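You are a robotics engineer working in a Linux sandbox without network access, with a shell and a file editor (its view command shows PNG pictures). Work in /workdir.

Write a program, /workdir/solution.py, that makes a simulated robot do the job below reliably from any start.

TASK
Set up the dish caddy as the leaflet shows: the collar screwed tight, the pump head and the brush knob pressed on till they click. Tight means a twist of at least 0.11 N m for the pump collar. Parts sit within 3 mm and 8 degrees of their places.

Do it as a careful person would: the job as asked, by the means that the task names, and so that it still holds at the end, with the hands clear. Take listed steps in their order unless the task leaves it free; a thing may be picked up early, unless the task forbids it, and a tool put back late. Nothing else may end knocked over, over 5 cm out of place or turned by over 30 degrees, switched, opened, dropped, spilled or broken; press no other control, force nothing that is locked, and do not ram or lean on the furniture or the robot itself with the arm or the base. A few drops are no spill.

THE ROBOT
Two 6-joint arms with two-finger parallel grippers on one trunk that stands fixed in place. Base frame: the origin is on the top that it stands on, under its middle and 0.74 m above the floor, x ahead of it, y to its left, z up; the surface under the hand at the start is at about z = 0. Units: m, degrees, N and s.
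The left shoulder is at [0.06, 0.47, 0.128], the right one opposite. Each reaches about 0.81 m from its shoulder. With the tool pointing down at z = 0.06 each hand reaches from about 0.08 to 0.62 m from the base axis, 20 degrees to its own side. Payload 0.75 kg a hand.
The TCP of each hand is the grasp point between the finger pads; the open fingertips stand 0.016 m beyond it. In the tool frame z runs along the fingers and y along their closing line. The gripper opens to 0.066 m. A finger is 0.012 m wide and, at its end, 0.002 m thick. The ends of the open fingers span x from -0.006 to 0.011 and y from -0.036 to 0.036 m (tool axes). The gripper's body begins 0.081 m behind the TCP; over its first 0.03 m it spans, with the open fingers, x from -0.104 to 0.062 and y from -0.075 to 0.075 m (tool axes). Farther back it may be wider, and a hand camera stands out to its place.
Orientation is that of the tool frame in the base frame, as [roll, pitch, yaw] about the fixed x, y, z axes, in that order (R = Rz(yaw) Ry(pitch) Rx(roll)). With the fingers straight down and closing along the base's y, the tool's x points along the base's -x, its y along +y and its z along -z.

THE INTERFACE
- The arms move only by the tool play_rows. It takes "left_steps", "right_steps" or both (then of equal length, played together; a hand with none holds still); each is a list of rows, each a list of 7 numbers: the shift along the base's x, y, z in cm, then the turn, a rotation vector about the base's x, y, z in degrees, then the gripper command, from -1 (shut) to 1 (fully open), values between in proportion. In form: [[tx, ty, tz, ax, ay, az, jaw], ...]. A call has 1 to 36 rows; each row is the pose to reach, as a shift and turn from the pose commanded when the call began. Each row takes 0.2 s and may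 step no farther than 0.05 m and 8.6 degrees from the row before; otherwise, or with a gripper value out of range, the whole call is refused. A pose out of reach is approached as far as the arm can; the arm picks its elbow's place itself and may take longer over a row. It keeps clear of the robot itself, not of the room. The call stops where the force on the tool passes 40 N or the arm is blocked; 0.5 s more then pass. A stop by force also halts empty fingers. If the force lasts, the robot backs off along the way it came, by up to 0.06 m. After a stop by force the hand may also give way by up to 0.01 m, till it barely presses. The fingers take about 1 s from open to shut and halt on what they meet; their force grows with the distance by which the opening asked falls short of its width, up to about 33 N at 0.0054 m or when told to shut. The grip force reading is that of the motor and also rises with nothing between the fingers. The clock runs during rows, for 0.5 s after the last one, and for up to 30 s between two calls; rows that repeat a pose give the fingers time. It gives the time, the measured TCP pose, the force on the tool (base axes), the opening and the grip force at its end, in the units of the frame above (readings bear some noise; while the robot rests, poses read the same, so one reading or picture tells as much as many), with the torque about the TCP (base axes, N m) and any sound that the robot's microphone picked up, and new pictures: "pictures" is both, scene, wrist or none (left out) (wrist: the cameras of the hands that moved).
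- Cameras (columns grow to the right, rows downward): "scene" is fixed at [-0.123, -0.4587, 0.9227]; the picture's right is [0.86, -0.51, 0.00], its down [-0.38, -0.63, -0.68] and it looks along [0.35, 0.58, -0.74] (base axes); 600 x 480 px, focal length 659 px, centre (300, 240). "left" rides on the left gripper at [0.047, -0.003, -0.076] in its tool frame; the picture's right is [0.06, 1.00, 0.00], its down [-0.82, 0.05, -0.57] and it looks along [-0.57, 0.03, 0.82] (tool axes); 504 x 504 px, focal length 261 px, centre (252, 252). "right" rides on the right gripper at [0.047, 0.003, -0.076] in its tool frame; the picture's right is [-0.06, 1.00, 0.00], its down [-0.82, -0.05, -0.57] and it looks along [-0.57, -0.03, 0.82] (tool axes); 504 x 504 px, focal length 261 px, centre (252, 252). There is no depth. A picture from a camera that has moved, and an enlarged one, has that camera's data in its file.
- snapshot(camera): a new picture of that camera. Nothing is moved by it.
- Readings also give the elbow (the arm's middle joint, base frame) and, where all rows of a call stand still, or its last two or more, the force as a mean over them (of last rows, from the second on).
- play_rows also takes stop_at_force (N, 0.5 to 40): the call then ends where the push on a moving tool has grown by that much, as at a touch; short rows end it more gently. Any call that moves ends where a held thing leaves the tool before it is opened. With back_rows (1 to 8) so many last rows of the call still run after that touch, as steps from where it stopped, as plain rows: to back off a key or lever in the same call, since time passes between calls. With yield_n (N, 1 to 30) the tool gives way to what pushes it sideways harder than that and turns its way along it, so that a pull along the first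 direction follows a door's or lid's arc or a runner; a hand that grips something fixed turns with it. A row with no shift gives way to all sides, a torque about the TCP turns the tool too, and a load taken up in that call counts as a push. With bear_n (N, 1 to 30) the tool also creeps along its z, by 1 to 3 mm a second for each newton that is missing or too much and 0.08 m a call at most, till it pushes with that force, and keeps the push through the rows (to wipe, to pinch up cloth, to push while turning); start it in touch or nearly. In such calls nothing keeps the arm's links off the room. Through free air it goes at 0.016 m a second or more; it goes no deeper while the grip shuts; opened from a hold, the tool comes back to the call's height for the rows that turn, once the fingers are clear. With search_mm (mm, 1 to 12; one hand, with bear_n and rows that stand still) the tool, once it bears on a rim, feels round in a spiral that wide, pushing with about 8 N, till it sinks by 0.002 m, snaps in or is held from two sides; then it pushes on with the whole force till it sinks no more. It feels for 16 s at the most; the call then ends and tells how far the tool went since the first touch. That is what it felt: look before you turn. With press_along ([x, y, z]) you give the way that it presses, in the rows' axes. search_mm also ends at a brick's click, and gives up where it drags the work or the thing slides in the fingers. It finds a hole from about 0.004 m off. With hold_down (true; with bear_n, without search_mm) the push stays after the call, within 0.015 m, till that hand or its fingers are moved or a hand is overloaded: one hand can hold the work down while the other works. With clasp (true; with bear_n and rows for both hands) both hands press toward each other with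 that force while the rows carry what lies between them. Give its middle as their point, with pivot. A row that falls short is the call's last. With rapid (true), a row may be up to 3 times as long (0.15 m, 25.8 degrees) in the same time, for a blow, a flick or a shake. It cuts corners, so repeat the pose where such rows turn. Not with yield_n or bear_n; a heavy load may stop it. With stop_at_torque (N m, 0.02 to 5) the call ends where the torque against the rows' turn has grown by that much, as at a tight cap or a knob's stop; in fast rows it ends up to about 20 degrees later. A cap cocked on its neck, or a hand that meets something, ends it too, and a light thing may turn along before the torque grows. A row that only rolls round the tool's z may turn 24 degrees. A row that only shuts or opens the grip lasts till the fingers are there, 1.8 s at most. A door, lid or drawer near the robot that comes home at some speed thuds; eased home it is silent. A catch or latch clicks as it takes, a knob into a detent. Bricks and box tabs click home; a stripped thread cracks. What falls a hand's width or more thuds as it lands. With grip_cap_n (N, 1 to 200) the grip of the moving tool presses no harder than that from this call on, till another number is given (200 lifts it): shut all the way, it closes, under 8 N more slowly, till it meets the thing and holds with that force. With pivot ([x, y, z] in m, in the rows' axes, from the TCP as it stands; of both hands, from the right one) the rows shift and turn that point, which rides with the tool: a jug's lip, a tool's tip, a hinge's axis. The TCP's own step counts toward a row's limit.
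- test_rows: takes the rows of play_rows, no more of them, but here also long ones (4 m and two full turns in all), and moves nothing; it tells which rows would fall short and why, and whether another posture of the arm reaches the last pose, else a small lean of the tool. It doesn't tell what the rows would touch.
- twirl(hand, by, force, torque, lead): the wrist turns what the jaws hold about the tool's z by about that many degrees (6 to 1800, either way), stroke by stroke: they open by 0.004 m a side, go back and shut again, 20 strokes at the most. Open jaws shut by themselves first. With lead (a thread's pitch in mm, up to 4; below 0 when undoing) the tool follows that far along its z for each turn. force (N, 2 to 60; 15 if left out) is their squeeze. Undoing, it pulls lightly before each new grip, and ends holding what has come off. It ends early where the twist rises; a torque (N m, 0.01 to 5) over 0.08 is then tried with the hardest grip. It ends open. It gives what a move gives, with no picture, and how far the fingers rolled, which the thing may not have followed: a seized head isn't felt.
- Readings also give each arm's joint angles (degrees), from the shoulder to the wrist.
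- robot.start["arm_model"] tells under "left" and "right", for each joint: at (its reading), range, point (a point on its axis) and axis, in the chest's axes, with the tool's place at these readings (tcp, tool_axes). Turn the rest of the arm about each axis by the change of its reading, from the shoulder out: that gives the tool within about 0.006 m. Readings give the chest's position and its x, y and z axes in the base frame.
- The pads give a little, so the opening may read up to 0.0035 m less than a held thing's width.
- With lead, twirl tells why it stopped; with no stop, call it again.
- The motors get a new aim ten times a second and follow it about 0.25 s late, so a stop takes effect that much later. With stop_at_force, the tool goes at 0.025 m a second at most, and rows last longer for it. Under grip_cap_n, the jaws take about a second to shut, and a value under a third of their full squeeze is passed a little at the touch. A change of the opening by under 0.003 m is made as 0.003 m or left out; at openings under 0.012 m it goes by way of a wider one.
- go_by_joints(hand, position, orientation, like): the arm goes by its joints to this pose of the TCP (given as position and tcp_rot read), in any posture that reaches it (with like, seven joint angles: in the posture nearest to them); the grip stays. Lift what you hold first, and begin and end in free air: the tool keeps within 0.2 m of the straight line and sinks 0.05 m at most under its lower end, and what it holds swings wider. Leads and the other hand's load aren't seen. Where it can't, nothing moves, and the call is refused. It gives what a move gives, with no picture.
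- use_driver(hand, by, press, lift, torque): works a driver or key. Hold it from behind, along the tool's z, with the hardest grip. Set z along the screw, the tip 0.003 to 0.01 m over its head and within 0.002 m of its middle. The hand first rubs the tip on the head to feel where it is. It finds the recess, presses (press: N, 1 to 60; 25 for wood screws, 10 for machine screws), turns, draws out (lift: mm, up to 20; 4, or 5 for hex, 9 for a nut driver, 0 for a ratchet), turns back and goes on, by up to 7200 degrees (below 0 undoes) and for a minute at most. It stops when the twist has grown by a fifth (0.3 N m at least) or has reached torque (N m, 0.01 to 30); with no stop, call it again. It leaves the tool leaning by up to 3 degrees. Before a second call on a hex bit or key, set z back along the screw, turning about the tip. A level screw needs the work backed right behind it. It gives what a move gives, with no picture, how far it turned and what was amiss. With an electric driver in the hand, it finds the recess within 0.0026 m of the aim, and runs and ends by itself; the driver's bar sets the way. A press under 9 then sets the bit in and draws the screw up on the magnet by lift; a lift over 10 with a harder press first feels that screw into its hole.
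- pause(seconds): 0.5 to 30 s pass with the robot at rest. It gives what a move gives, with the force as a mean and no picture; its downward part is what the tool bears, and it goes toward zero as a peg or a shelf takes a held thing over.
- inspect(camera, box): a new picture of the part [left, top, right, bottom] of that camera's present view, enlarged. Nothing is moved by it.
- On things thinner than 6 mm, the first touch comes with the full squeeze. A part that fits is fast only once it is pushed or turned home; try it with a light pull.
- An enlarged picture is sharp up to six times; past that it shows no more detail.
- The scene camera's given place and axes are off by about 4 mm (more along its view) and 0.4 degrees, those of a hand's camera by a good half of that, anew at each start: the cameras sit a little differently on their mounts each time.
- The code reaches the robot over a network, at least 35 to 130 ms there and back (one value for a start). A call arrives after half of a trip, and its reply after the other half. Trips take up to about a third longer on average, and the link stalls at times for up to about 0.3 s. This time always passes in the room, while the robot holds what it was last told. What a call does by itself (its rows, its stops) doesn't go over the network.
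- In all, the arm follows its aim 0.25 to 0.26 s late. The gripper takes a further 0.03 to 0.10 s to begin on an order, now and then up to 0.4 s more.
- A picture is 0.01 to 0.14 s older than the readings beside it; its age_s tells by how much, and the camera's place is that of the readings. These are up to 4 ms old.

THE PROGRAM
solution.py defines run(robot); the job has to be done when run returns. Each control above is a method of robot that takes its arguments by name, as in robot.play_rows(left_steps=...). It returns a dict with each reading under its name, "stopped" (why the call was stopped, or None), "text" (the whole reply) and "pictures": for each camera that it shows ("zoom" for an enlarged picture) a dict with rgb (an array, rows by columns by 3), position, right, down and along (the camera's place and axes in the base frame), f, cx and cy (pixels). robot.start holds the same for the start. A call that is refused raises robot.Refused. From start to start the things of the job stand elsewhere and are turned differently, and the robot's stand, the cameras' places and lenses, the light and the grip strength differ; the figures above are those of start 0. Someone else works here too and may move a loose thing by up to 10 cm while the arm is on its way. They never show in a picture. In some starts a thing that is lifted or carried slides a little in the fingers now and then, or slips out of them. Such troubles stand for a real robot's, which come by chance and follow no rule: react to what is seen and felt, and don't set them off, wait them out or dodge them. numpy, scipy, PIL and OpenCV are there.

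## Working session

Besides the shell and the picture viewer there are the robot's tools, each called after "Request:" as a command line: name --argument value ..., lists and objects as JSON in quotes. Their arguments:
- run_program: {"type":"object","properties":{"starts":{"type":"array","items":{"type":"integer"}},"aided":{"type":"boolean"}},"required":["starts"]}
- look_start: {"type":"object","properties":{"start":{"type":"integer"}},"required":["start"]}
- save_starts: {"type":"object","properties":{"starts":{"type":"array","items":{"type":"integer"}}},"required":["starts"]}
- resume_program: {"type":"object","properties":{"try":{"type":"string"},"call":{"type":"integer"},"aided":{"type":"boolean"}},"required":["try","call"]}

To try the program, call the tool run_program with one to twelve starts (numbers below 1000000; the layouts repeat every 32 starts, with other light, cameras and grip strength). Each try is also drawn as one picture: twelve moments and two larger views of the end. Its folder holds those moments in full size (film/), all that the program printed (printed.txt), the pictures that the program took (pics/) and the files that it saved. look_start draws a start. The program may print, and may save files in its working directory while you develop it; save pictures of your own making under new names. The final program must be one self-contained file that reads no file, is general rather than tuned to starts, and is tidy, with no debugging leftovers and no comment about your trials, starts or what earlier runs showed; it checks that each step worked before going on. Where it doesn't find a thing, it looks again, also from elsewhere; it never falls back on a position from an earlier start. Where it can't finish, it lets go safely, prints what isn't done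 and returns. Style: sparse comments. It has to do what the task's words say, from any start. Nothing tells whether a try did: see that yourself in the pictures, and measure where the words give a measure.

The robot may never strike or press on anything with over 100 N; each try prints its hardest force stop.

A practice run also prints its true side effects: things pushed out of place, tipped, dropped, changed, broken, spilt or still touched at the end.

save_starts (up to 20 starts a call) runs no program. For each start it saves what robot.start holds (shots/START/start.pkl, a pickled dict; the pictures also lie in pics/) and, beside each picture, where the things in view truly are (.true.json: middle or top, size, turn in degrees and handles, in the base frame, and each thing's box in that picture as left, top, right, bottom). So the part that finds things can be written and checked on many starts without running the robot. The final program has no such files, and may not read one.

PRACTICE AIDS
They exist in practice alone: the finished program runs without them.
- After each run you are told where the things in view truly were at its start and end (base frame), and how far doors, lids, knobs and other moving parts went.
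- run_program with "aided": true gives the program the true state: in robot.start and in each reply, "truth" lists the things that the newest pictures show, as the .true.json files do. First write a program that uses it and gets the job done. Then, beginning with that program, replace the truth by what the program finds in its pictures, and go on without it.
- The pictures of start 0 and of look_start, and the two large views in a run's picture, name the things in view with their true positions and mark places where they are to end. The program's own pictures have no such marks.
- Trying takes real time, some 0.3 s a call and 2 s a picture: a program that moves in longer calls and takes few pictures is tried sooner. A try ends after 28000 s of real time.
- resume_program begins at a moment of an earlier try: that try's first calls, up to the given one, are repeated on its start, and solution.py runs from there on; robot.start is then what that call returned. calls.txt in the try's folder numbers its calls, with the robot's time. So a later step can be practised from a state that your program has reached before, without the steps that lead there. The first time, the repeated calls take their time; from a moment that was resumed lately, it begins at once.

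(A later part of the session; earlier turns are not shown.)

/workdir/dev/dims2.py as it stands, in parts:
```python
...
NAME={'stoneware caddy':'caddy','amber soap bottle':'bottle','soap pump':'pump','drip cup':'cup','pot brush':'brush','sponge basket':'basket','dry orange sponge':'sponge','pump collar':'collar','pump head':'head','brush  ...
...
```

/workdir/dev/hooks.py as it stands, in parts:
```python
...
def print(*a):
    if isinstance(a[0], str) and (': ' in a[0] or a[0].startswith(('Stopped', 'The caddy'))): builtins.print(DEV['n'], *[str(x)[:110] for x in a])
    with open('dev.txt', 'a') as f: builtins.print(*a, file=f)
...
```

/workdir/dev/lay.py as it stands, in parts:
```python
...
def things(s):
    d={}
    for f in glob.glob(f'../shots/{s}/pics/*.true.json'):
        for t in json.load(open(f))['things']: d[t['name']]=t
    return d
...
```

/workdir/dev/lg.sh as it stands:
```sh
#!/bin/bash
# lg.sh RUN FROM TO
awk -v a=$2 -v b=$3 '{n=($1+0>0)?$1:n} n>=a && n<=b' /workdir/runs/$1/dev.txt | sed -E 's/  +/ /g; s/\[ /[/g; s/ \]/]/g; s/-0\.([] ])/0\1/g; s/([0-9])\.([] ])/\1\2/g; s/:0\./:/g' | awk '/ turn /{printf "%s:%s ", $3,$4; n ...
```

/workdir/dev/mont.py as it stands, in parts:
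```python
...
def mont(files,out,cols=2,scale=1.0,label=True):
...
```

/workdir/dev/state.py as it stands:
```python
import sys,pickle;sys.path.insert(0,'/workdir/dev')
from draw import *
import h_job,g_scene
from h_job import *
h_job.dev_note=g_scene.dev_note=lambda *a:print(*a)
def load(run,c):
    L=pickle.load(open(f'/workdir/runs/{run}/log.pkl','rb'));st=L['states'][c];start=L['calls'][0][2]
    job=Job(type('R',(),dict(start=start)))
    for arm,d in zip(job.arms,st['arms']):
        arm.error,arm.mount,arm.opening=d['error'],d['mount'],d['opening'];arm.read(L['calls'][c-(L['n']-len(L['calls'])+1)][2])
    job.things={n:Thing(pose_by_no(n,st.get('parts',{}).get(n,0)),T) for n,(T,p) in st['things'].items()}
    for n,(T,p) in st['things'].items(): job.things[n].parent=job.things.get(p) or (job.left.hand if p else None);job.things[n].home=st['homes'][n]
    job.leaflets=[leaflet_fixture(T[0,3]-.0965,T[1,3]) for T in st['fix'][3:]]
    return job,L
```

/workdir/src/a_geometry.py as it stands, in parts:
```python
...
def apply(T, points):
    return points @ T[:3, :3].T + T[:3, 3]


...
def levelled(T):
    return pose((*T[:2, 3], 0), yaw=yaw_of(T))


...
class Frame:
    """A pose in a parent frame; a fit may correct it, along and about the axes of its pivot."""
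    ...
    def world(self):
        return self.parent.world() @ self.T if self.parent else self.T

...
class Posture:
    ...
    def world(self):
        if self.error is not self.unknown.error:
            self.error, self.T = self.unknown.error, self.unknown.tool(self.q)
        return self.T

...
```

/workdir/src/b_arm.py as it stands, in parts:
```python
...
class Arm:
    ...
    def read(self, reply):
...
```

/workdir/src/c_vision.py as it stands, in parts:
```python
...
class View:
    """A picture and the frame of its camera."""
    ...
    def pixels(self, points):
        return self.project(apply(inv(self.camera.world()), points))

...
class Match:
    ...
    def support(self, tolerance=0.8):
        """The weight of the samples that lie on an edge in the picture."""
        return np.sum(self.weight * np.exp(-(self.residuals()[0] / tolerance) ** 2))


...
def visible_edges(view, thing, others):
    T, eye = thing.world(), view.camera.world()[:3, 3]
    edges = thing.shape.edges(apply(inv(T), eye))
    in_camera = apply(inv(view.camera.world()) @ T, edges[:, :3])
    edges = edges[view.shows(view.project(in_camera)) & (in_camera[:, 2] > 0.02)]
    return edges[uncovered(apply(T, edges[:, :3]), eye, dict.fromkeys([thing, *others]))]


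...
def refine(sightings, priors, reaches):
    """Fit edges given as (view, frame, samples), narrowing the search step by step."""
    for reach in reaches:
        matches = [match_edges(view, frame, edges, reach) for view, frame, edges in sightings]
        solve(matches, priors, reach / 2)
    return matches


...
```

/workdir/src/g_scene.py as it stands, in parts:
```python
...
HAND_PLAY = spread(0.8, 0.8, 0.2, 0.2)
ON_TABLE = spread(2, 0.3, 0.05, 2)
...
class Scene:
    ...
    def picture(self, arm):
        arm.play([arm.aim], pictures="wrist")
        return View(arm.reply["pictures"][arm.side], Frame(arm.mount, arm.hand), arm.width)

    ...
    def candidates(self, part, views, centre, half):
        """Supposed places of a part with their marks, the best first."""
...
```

Request:
run_program --starts '[2,13,106,110]' --aided true

```text
start 2: the program ran to its end; ended at 1879 s after 593 calls; force stops 0; side effects: caddy cup on the floor; caddy pump is still touched; picture: runs/029_start2/film.png
truly, at the start (base frame, m): stoneware caddy middle [0.377, 0.212, 0.017], turned -77.0 degrees; amber soap bottle middle [0.256, 0.088, 0.052], turned -86.0 degrees; soap pump middle [0.345, 0.384, 0.068], turned -107.0 degrees; drip cup middle [0.125, 0.257, 0.013], turned -50.0 degrees; pot brush middle [0.321, -0.021, 0.023], turned 126.0 degrees; sponge basket middle [0.177, 0.139, 0.023], turned -29.0 degrees; dry orange sponge middle [0.413, 0.041, 0.036], turned 137.0 degrees; pump collar middle [0.373, 0.499, 0.008], turned -93.0 degrees; pump head middle [0.275, 0.179, 0.009], turned 168.0 degrees; brush knob middle [0.34, 0.067, 0.014], turned 47.0 degrees; bean hopper middle [0.265, -0.115, 0.017], turned -90.0 degrees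; knurled grind nut middle [0.35, -0.12, 0.005], turned -90.0 degrees; burr shaft middle [0.415, -0.13, 0.052], turned -90.0 degrees; mill case middle [0.365, -0.24, 0.037], turned -90.0 degrees; grounds drawer middle [0.245, -0.242, 0.018], turned 0.0 degrees; wooden pump holder middle [0.345, 0.384, 0.023], turned -107.0 degrees
truly, at the end (base frame, m): stoneware caddy middle [0.377, 0.212, 0.017], turned -77.0 degrees; amber soap bottle middle [0.26, 0.085, 0.052], turned -85.0 degrees; soap pump middle [0.346, 0.385, 0.115], turned -107.0 degrees; pot brush middle [0.122, 0.216, 0.023], turned 69.0 degrees; sponge basket middle [0.205, 0.176, 0.023], turned -64.0 degrees; dry orange sponge middle [0.413, 0.041, 0.036], turned 137.0 degrees; pump collar middle [0.373, 0.499, 0.008], turned -93.0 degrees; pump head middle [0.286, 0.177, 0.009], turned -171.0 degrees; brush knob middle [0.34, 0.067, 0.014], turned 47.0 degrees; wooden pump holder middle [0.346, 0.384, 0.023], turned -108.0 degrees; dish caddy leaflet middle [0.566, 0.299, 0.133], turned -90.0 degrees; mill crank middle [0.255, -0.377, 0.019], turned -90.0 degrees; shaft bridge middle [0.325, -0.37, 0.008], turned -90.0 degrees; burr ring middle [0.405, -0.365, 0.012], turned -90.0 degrees; mill case middle [0.365, -0.24, 0.037], turned -90.0 degrees; grounds drawer middle [0.245, -0.242, 0.018], turned 0.0 degrees
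basket t0z23 c37 t0z23 | brush t89z22 c67 v1> t0z23 | basket t90z38 c174 v1> t0z23 | cup None c267 v1 [311 there is no way to grip it] [349 the cup isn't in sight] v1 [394 there is no way to grip it] None | brush t147z22 c414 v2> v1> t0z23 | basket t90z38 c506 v1> t180z23 | CRASH
593 Traceback (most recent call last):
  File "solution.py", line 2148, in run
    try: _run(robot)
         ~~~~^

start 13: the program ran to its end; ended at 559 s after 193 calls; force stops 0; side effects: none; picture: runs/029_start13/film.png
truly, at the start (base frame, m): stoneware caddy middle [0.301, 0.098, 0.017], turned 83.0 degrees; amber soap bottle middle [0.027, 0.302, 0.052], turned -110.0 degrees; soap pump middle [0.226, 0.325, 0.068], turned -71.0 degrees; drip cup middle [0.32, 0.28, 0.013], turned -19.0 degrees; pot brush middle [0.058, 0.119, 0.023], turned -112.0 degrees; sponge basket middle [0.1, -0.047, 0.023], turned -8.0 degrees; dry orange sponge middle [0.4, 0.208, 0.036], turned 164.0 degrees; pump collar middle [0.178, 0.181, 0.008], turned -126.0 degrees; pump head middle [0.219, 0.26, 0.009], turned -79.0 degrees; brush knob middle [0.282, -0.049, 0.014], turned -165.0 degrees; burr ring middle [0.355, -0.415, 0.012], turned -90.0 degrees; mill case middle [0.315, -0.29, 0.037], turned -90.0 degrees; coffee mill leaflet middle [0.564, -0.29, 0.133], turned -90.0 degrees; wooden pump holder middle [0.226, 0.325, 0.023], turned -71.0 degrees; burr shaft middle [0.365, -0.18, 0.052], turned -90.0 degrees; knurled grind nut middle [0.3, -0.17, 0.005], turned -90.0 degrees
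truly, at the end (base frame, m): stoneware caddy middle [0.301, 0.098, 0.017], turned 83.0 degrees; amber soap bottle middle [0.027, 0.302, 0.052], turned -110.0 degrees; soap pump middle [0.226, 0.326, 0.068], turned -71.0 degrees; drip cup middle [0.209, 0.431, 0.027], turned 145.0 degrees; pot brush middle [0.057, 0.116, 0.023], turned -110.0 degrees; sponge basket middle [0.333, 0.31, 0.023], turned -97.0 degrees; dry orange sponge middle [0.4, 0.208, 0.036], turned 164.0 degrees; pump collar middle [0.178, 0.181, 0.008], turned -126.0 degrees; pump head middle [0.219, 0.26, 0.009], turned -79.0 degrees; brush knob middle [0.282, -0.049, 0.014], turned -165.0 degrees; wooden pump holder middle [0.226, 0.326, 0.023], turned -71.0 degrees; burr ring middle [0.355, -0.415, 0.012], turned -90.0 degrees; shaft bridge middle [0.275, -0.42, 0.008], turned -90.0 degrees; mill crank middle [0.205, -0.427, 0.019], turned -90.0 degrees; mill case middle [0.315, -0.29, 0.037], turned -90.0 degrees; dish caddy leaflet middle [0.543, 0.155, 0.133], turned -88.0 degrees
basket t0z23 c39 t0z23 | brush stopped in row 4 (left hand): the held thing left the tool; the commanded pose is now the measured one | basket t0z23 c80 t0z23 | cup t90z27 c110 [131 no place to look from] [132 no place to look from] [133 no place to look from] t90z27 | basket t0z23 c152 t0z23 | pump nospill |

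start 106: the program ran to its end; ended at 1811 s after 580 calls; force stops 0; side effects: caddy pump is still touched; picture: runs/029_start106/film.png
truly, at the start (base frame, m): stoneware caddy middle [0.39, 0.177, 0.017], turned -107.0 degrees; amber soap bottle middle [0.369, 0.44, 0.052], turned -98.0 degrees; soap pump middle [0.319, 0.344, 0.068], turned -94.0 degrees; drip cup middle [0.226, 0.273, 0.013], turned -49.0 degrees; pot brush middle [0.154, 0.175, 0.023], turned -94.0 degrees; sponge basket middle [0.261, 0.148, 0.023], turned 153.0 degrees; dry orange sponge middle [0.222, 0.043, 0.036], turned 60.0 degrees; pump collar middle [0.234, 0.372, 0.008], turned 166.0 degrees; pump head middle [0.384, -0.037, 0.009], turned -94.0 degrees; brush knob middle [0.249, -0.034, 0.014], turned 172.0 degrees; burr ring middle [0.405, -0.365, 0.012], turned -90.0 degrees; shaft bridge middle [0.325, -0.37, 0.008], turned -90.0 degrees; mill crank middle [0.255, -0.377, 0.019], turned -90.0 degrees; mill case middle [0.365, -0.24, 0.037], turned -90.0 degrees; wooden pump holder middle [0.319, 0.344, 0.023], turned -94.0 degrees; coffee mill leaflet middle [0.614, -0.24, 0.133], turned -90.0 degrees
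truly, at the end (base frame, m): stoneware caddy middle [0.39, 0.177, 0.017], turned -107.0 degrees; amber soap bottle middle [0.369, 0.44, 0.052], turned -98.0 degrees; soap pump middle [0.321, 0.343, 0.115], turned -94.0 degrees; drip cup middle [0.336, 0.27, 0.013], turned 15.0 degrees; pot brush middle [0.166, 0.142, 0.023], turned 96.0 degrees; sponge basket middle [0.126, 0.224, 0.023], turned -75.0 degrees; dry orange sponge middle [0.222, 0.043, 0.036], turned 60.0 degrees; pump collar middle [0.234, 0.372, 0.008], turned 166.0 degrees; pump head middle [0.384, -0.037, 0.009], turned -94.0 degrees; brush knob middle [0.249, -0.034, 0.014], turned 172.0 degrees; wooden pump holder middle [0.32, 0.344, 0.023], turned -94.0 degrees; mill crank middle [0.255, -0.377, 0.019], turned -90.0 degrees; dish caddy leaflet middle [0.602, 0.224, 0.133], turned -90.0 degrees; shaft bridge middle [0.325, -0.37, 0.008], turned -90.0 degrees; burr ring middle [0.405, -0.365, 0.012], turned -90.0 degrees; mill case middle [0.365, -0.24, 0.037], turned -90.0 degrees
basket t90z38 c40 v1 [68 it doesn't show clearly] v1> t0z23 | brush t89z22 c137 v1> t0z23 | basket t90z38 c243 v1> v2 [300 out of reach] None | cup None c331 None | brush None c361 v1> None | basket t90z38 c461 v1> v2 [517 out of reach] v2 [539 the grip missed it] v2 [565 the grip missed it] t180z23 | CRASH
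580 Traceback (most recent call last):
  File "solution.py", line 2148, in run
    try: _run(robot)
         ~~~~^

start 110: the program ran to its end; ended at 1132 s after 392 calls; force stops 0; side effects: caddy pump is still touched; picture: runs/029_start110/film.png
truly, at the start (base frame, m): stoneware caddy middle [0.23, 0.156, 0.017], turned -3.0 degrees; amber soap bottle middle [0.307, 0.055, 0.052], turned 9.0 degrees; soap pump middle [0.399, 0.315, 0.068], turned -83.0 degrees; drip cup middle [0.045, 0.174, 0.013], turned 77.0 degrees; pot brush middle [0.108, -0.096, 0.023], turned 178.0 degrees; sponge basket middle [0.126, 0.035, 0.023], turned 34.0 degrees; dry orange sponge middle [0.268, -0.064, 0.036], turned 64.0 degrees; pump collar middle [0.309, 0.432, 0.008], turned -96.0 degrees; pump head middle [0.158, 0.329, 0.009], turned -41.0 degrees; brush knob middle [0.33, 0.351, 0.014], turned 53.0 degrees; burr ring middle [0.355, -0.415, 0.012], turned -90.0 degrees; mill case middle [0.315, -0.29, 0.037], turned -90.0 degrees; wooden pump holder middle [0.399, 0.315, 0.023], turned -83.0 degrees; coffee mill leaflet middle [0.564, -0.29, 0.133], turned -90.0 degrees; grounds drawer middle [0.195, -0.292, 0.018], turned 0.0 degrees; burr shaft middle [0.365, -0.18, 0.052], turned -90.0 degrees
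truly, at the end (base frame, m): stoneware caddy middle [0.23, 0.156, 0.017], turned -3.0 degrees; amber soap bottle middle [0.307, 0.055, 0.052], turned 9.0 degrees; soap pump middle [0.4, 0.315, 0.112], turned -82.0 degrees; drip cup middle [0.109, 0.232, 0.013], turned -11.0 degrees; pot brush middle [0.203, 0.033, 0.023], turned -144.0 degrees; sponge basket middle [0.253, 0.371, 0.023], turned 155.0 degrees; dry orange sponge middle [0.268, -0.064, 0.036], turned 64.0 degrees; pump collar middle [0.309, 0.432, 0.008], turned -96.0 degrees; pump head middle [0.158, 0.329, 0.009], turned -43.0 degrees; brush knob middle [0.33, 0.351, 0.014], turned 53.0 degrees; wooden pump holder middle [0.4, 0.315, 0.023], turned -83.0 degrees; dish caddy leaflet middle [0.555, 0.177, 0.133], turned -90.0 degrees; burr ring middle [0.355, -0.415, 0.012], turned -90.0 degrees; shaft bridge middle [0.275, -0.42, 0.008], turned -90.0 degrees; mill case middle [0.315, -0.29, 0.037], turned -90.0 degrees; grounds drawer middle [0.195, -0.292, 0.018], turned 0.0 degrees
basket t0z23 c39 t0z23 | brush t89z22 c71 v1> t0z23 | basket t90z19 c139 v2> v1> t0z23 | cup t0z13 c227 t0z13 | brush nospill | basket t90z19 c280 v2> v1> t0z23 | CRASH
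392 Traceback (most recent call last):
  File "solution.py", line 2148, in run
    try: _run(robot)
         ~~~~^
```

```bash
cd /workdir; tail -4 runs/029_start2/dev.txt | cut -c1-150; for s in 2 106 110; do echo == $s; grep -h " poses " runs/029_start$s/dev.txt | cut -c1-70 | tr '\n' ';'; done; echo; sh dev/lg.sh 029_start106 283 330 | grep -v maybe | cut -c1-90 | tr '\n' ';'
```

```text
  File "numpy/random/_generator.pyx", line 677, in numpy.random._generator.Generator.integers
  File "numpy/random/_bounded_integers.pyx", line 1334, in numpy.random._bounded_integers._rand_int64
ValueError: high <= 0

== 2
51 poses 0:0.74 0:0.74 0:0.73 3:0.68 3:0.67 2:0.60 2:0.57 3:0.56;81 poses 1:0.47 1:0.47 1:0.46 1:0.27 1:0.25 1:0.24 2:0.21 0:0.21;157 poses 0:0.51 0:0.51 0:0.51 2:0.31 2:0.31 2:0.31 2:0.31 2:0.29;188 poses 1:0.60 1:0.59 1:0.53 1:0.52 1:0.52 1:0.50 2:0.28 2:0.28;252 poses 0:0.69 0:0.69 0:0.68 3:0.63 3:0.62 3:0.61 2:0.53 2:0.48;311 poses 1:0.39 1:0.29 1:0.24 1:0.23 2:0.21 2:0.19 0:0.19 0:0.18;394 poses 1:0.21 1:0.20 1:0.19 2:0.18 2:0.18 2:0.16 0:0.16 1:0.16;427 poses 2:0.41 2:0.33 1:0.30 1:0.29 1:0.28 1:0.28 2:0.28 2:0.27;490 poses 0:0.65 0:0.65 0:0.65 2:0.28 2:0.27 2:0.26 2:0.25 2:0.24;519 poses 1:0.52 1:0.51 1:0.51 1:0.47 1:0.46 1:0.46 2:0.27 2:0.26;581 poses 2:0.63 2:0.62 3:0.57 3:0.55 2:0.55 3:0.54 0:0.51 0:0.51;== 106
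53 poses 1:0.62 1:0.61 1:0.60 1:0.57 1:0.55 1:0.54 2:0.30 2:0.25;83 poses 1:0.59 1:0.58 1:0.56 1:0.53 1:0.52 1:0.52 2:0.27 2:0.25;120 poses 0:0.73 0:0.72 0:0.67 3:0.66 3:0.62 3:0.57 2:0.55 2:0.55;151 poses 1:0.49 1:0.49 1:0.48 1:0.27 1:0.27 2:0.25 2:0.24 2:0.24;227 poses 0:0.58 0:0.57 0:0.57 2:0.31 2:0.30 2:0.29 2:0.27 1:0.21;256 poses 1:0.58 1:0.55 1:0.54 1:0.54 1:0.47 1:0.45 2:0.33 2:0.26;297 poses 2:0.61 2:0.59 2:0.53 3:0.52 3:0.51 3:0.51 0:0.50 0:0.48;314 poses 2:0.58 2:0.56 3:0.55 3:0.55 3:0.53 2:0.52 0:0.50 0:0.49;344 poses 2:0.63 2:0.62 0:0.60 0:0.59 1:0.20 1:0.20 1:0.20 1:0.16;376 poses 1:0.46 1:0.45 1:0.33 1:0.26 1:0.25 1:0.24 2:0.24 2:0.23;445 poses 0:0.62 0:0.61 0:0.61 2:0.32 2:0.28 2:0.27 2:0.27 1:0.19;475 poses 1:0.57 1:0.57 1:0.56 1:0.56 1:0.56 1:0.55 2:0.27 2:0.25;514 poses 2:0.60 2:0.59 3:0.51 2:0.51 3:0.50 3:0.49 0:0.48 0:0.48;531 poses 2:0.62 2:0.61 2:0.59 3:0.55 3:0.52 0:0.50 0:0.50 3:0.49;554 poses 2:0.60 2:0.60 2:0.60 3:0.53 3:0.51 3:0.50 0:0.49 0:0.49;== 110
53 poses 0:0.66 0:0.66 0:0.66 3:0.66 3:0.65 3:0.64 2:0.53 2:0.52;84 poses 1:0.42 1:0.42 1:0.30 1:0.20 1:0.20 2:0.19 2:0.19 2:0.18;123 poses 0:0.46 0:0.46 0:0.36 2:0.30 2:0.29 2:0.27 2:0.22 1:0.19;153 poses 2:0.65 2:0.65 2:0.65 2:0.52 1:0.42 1:0.40 1:0.39 1:0.39;209 poses 3:0.69 0:0.69 0:0.68 0:0.67 2:0.58 3:0.49 2:0.47 2:0.46;240 poses 2:0.69 2:0.69 2:0.69 0:0.62 0:0.62 0:0.62 1:0.26 1:0.21;294 poses 2:0.57 2:0.57 2:0.57 2:0.48 2:0.45 3:0.41 1:0.37 1:0.37;382 poses 0:0.71 0:0.70 0:0.70 3:0.64 3:0.61 3:0.56 2:0.56 2:0.53;
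283 opened 65.9 aside -0.3;290 found basket 53 [120.4 240.1];297 poses 2:61 2:59 2:53 3:52 3:51 3:51 0:50 0:48;297 plan basket [2.6 0 0 -24];300 look cup:77 basket:52 brush:76 collar:75 [-0.4 0 1.2 -0.1 -0.1 -0.1] ;300 found basket 52 [121.6 243.4];300 look cup:77 basket:59 brush:76 collar:76 [-0.4 0 1.2 -0.1 0 0] ;307 found basket 53 [119.8 240.7];314 poses 2:58 2:56 3:55 3:55 3:53 2:52 0:50 0:49;315 plan cup [0.3 315 315 0];318 look cup:86 holder:82 basket:81 collar:64 [-0.3 0.1 1.1 0.1 0 0] ;324 gripped 53.2 13.8;325 look cup:73 holder:87 basket:92 collar:54 [0.1 -0.1 0.4 0 -0.1 0] ;325 in hand [0.4 -0.3 -0.7 0.3 0.1 0.1];
```

```bash
cd /workdir/dev; cat > t31.py <<'EOF'
from state import *
import re,d_parts
from dims2 import NAME
g_scene.dev_note=lambda *a:None
def cases(pats):
  for pat in pats:
    for d in sorted(glob.glob(f'/workdir/runs/{pat}*')):
        run=d.split('/')[-1]
        for c in re.findall(r'^(\d+) poses',open(d+'/dev.txt').read(),re.M):
            c=int(c);job,L=load(run,c-1);arm=job.left
            name=re.findall(r'^(\d+) found (\w+)',open(d+'/dev.txt').read(),re.M);name=[n for k,n in name if int(k)<c][-1]
            V=[]
            for n in [n for n in range(c-12,c+1) if 'left' in L['calls'][n][2].get('pictures',{})][-3:]:
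                arm.read(L['calls'][n][2]);V.append(View(picture(run,L,n),Frame(arm.mount,Frame(np.eye(4),arm.hand.parent)),arm.width))
            tr=[t for t in L['calls'][c][2].get('truth',[]) if NAME.get(t['name'])==name]
            yield run,c,name,tr and f"t{tr[0]['tilt']}z{tr[0]['centre'][2]*1e3:.0f}",job,V
def joint(job,V,th):
    others=[o for o in job.things.values() if o.name!=th.name]
    for v in V: v.camera.parent.T=np.eye(4)
    S=[(v,th,visible_edges(v,th,others)) for v in V];S=[s for s in S if len(s[2])>8]
    M=refine(S,{th:(levelled(th.T),ON_TABLE*(2,1,1,1,1,3) if 0 else ON_TABLE),**{v.camera.parent:(np.eye(4),HAND_PLAY/2) for v in V}},(6,4,3,2))
    return sum(m.support() for m in M)/sum(e[:,6].sum() for *_,e in S)
if __name__=='__main__':
  ims=[]
  for run,c,name,t,job,V in cases(sys.argv[1:]):
    th=job.things[name];o=''
    res={}
    for k,part in enumerate(th.part.poses):
        for v in V: v.camera.parent.T=np.eye(4)
        C=job.candidates(part,V,th.T[:2,3],(.04,.04))[:6]
        if C:
            r=[]
            for _,f,_ in C: f.T=levelled(f.T);r.append((joint(job,V,f),f))
            res[k]=max(r,key=lambda e:e[0])
    print(run[4:],c,name,t,{k:round(100*v[0]) for k,v in res.items()})
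    if name=='basket' and t and t.startswith('t180'):
      for v in V:
        f=res[3][1];joint(job,V,f)
        P=apply(f.world(),np.array([0,0,.03]));u=v.pixels(P);h=int(v.f*.055/np.linalg.norm(v.camera.world()[:3,3]-P))*4
        big=cv2.resize(v.rgb,None,fx=4,fy=4,interpolation=cv2.INTER_CUBIC)
        for q in v.pixels(apply(f.world(),visible_edges(v,f,[])[:,:3])): cv2.circle(big,tuple(np.round((q+.5)*4-.5).astype(int)),2,(255,0,0),-1)
        ims.append(cv2.resize(cv2.getRectSubPix(big,(2*h,2*h),tuple(map(float,u*4))),(400,400),interpolation=cv2.INTER_AREA))
  if ims: mont(ims[:6],'/workdir/tmp/m.png',3,1)
EOF
python3 t31.py 029
```

```text
start106 53 basket t90z38 {0: 25, 1: 56, 2: 26, 3: 20}
start106 83 basket t90z38 {0: 20, 1: 53, 2: 31, 3: 24}
start106 120 basket t0z23 {0: 75, 1: 49, 2: 58, 3: 56}
start106 151 brush t89z22 {0: 35, 1: 60, 2: 33}
start106 227 brush t0z23 {0: 65, 1: 23, 2: 39}
start106 256 basket t90z38 {0: 18, 1: 58, 2: 30, 3: 21}
start106 297 basket [] {0: 52, 1: 27, 2: 55, 3: 45}
start106 314 basket [] {0: 51, 1: 35, 2: 55, 3: 45}
start106 344 cup [] {0: 82, 1: 27, 2: 71}
start106 376 brush [] {0: 34, 1: 59, 2: 30}
start106 445 brush [] {0: 70, 1: 23, 2: 42}
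start106 475 basket t90z38 {0: 21, 1: 58, 2: 34, 3: 25}
start106 514 basket t180z23 {0: 49, 1: 34, 2: 53, 3: 42}
start106 531 basket t180z23 {0: 50, 1: 36, 2: 56, 3: 44}
start106 554 basket t180z23 {0: 50, 1: 31, 2: 57, 3: 43}
start110 53 basket t0z23 {0: 72, 1: 42, 2: 55, 3: 65}
start110 84 brush t89z22 {0: 27, 1: 59, 2: 28}
start110 123 brush t0z23 {0: 65, 1: 23, 2: 37}
start110 153 basket t90z19 {0: 31, 1: 43, 2: 72, 3: 42}
start110 209 basket t0z23 {0: 74, 1: 36, 2: 51, 3: 61}
start110 240 cup t0z13 {0: 76, 1: 28, 2: 72}
start110 294 basket t90z19 {0: 31, 1: 39, 2: 66, 3: 38}
start110 382 basket t0z23 {0: 74, 1: 35, 2: 60, 3: 59}
start13 53 basket t0z23 {0: 82, 1: 37, 2: 55, 3: 70}
start13 94 basket t0z23 {0: 78, 1: 36, 2: 53, 3: 64}
start13 166 basket t0z23 {0: 82, 1: 42, 2: 56, 3: 70}
start2 51 basket t0z23 {0: 77, 1: 34, 2: 61, 3: 63}
start2 81 brush t89z22 {0: 38, 1: 66, 2: 36}
start2 157 brush t0z23 {0: 71, 1: 25, 2: 37}
start2 188 basket t90z38 {0: 17, 1: 54, 2: 28, 3: 20}
start2 252 basket t0z23 {0: 78, 1: 31, 2: 57, 3: 64}
start2 311 cup [] {0: 21, 1: 25, 2: 24}
start2 394 cup [] {0: 18, 1: 24, 2: 21}
start2 427 brush t147z22 {0: 45, 1: 40, 2: 70}
start2 490 brush t0z23 {0: 79, 1: 24, 2: 44}
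start2 519 basket t90z38 {0: 17, 1: 57, 2: 30, 3: 17}
start2 581 basket t180z23 {0: 53, 1: 33, 2: 60, 3: 53}
```

View /workdir/tmp/m.png

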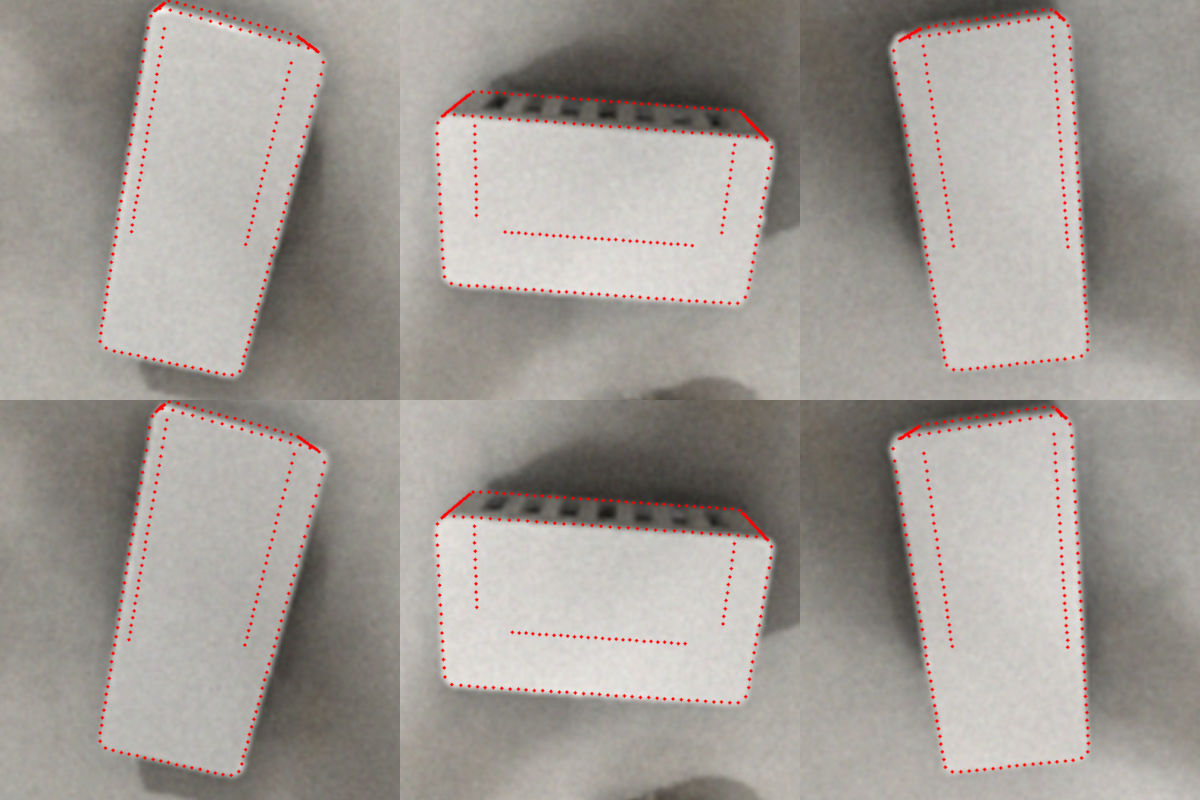

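```bash
cd /workdir; ls; wc -l src/*; cat build.py
```

```text
build.py
dev
pics
runs
shots
solution.py
src
start0
tmp
  256 src/a_geometry.py
  209 src/b_arm.py
  208 src/c_vision.py
  136 src/d_parts.py
   96 src/e_detect.py
  144 src/f_plan.py
  295 src/g_scene.py
  666 src/h_job.py
 2010 total
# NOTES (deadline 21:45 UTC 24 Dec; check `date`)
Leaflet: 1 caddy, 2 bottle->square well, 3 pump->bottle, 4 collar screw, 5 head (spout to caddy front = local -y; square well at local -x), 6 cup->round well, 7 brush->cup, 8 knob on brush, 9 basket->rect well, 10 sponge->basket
shots/0..31 saved (save_starts counted as SHOWN: no new layout left -> must say so in closing words; use fresh start numbers). dev/mont.py OUT cols scale files.. = montage. no matplotlib.
import sys,glob,re
dev='final' not in sys.argv
out=''
for f in sorted(glob.glob('/workdir/src/*.py')):
    for l in open(f):
        if l.rstrip().endswith('#dev'):
            if dev and not re.match(r'from \w+ import \*',l): out+=l
        else: out+=l
if dev:
    out+='\n\n'+open('/workdir/dev/hooks.py').read()
    for f in sys.argv[1:]:
        if ':' in f:
            import pickle,base64
            run,n=f.split(':');L=pickle.load(open(f'/workdir/runs/{run}/log.pkl','rb'))
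            out+='\nRESUME = %r\n'%base64.b64encode(pickle.dumps((L['calls'][0][2],L['states'][int(n)],int(n))))
        else: out+='\n\n'+open(f).read()
    out+='''

_run = run
def run(robot):
    try: _run(robot)
    except Exception:
        builtins.print('CRASH'); print(traceback.format_exc()[-700:]); pickle.dump(DEV, open('log.pkl', 'wb'))
'''
open('/workdir/solution.py','w').write(re.sub(r'\n{4,}','\n\n\n',out))
```

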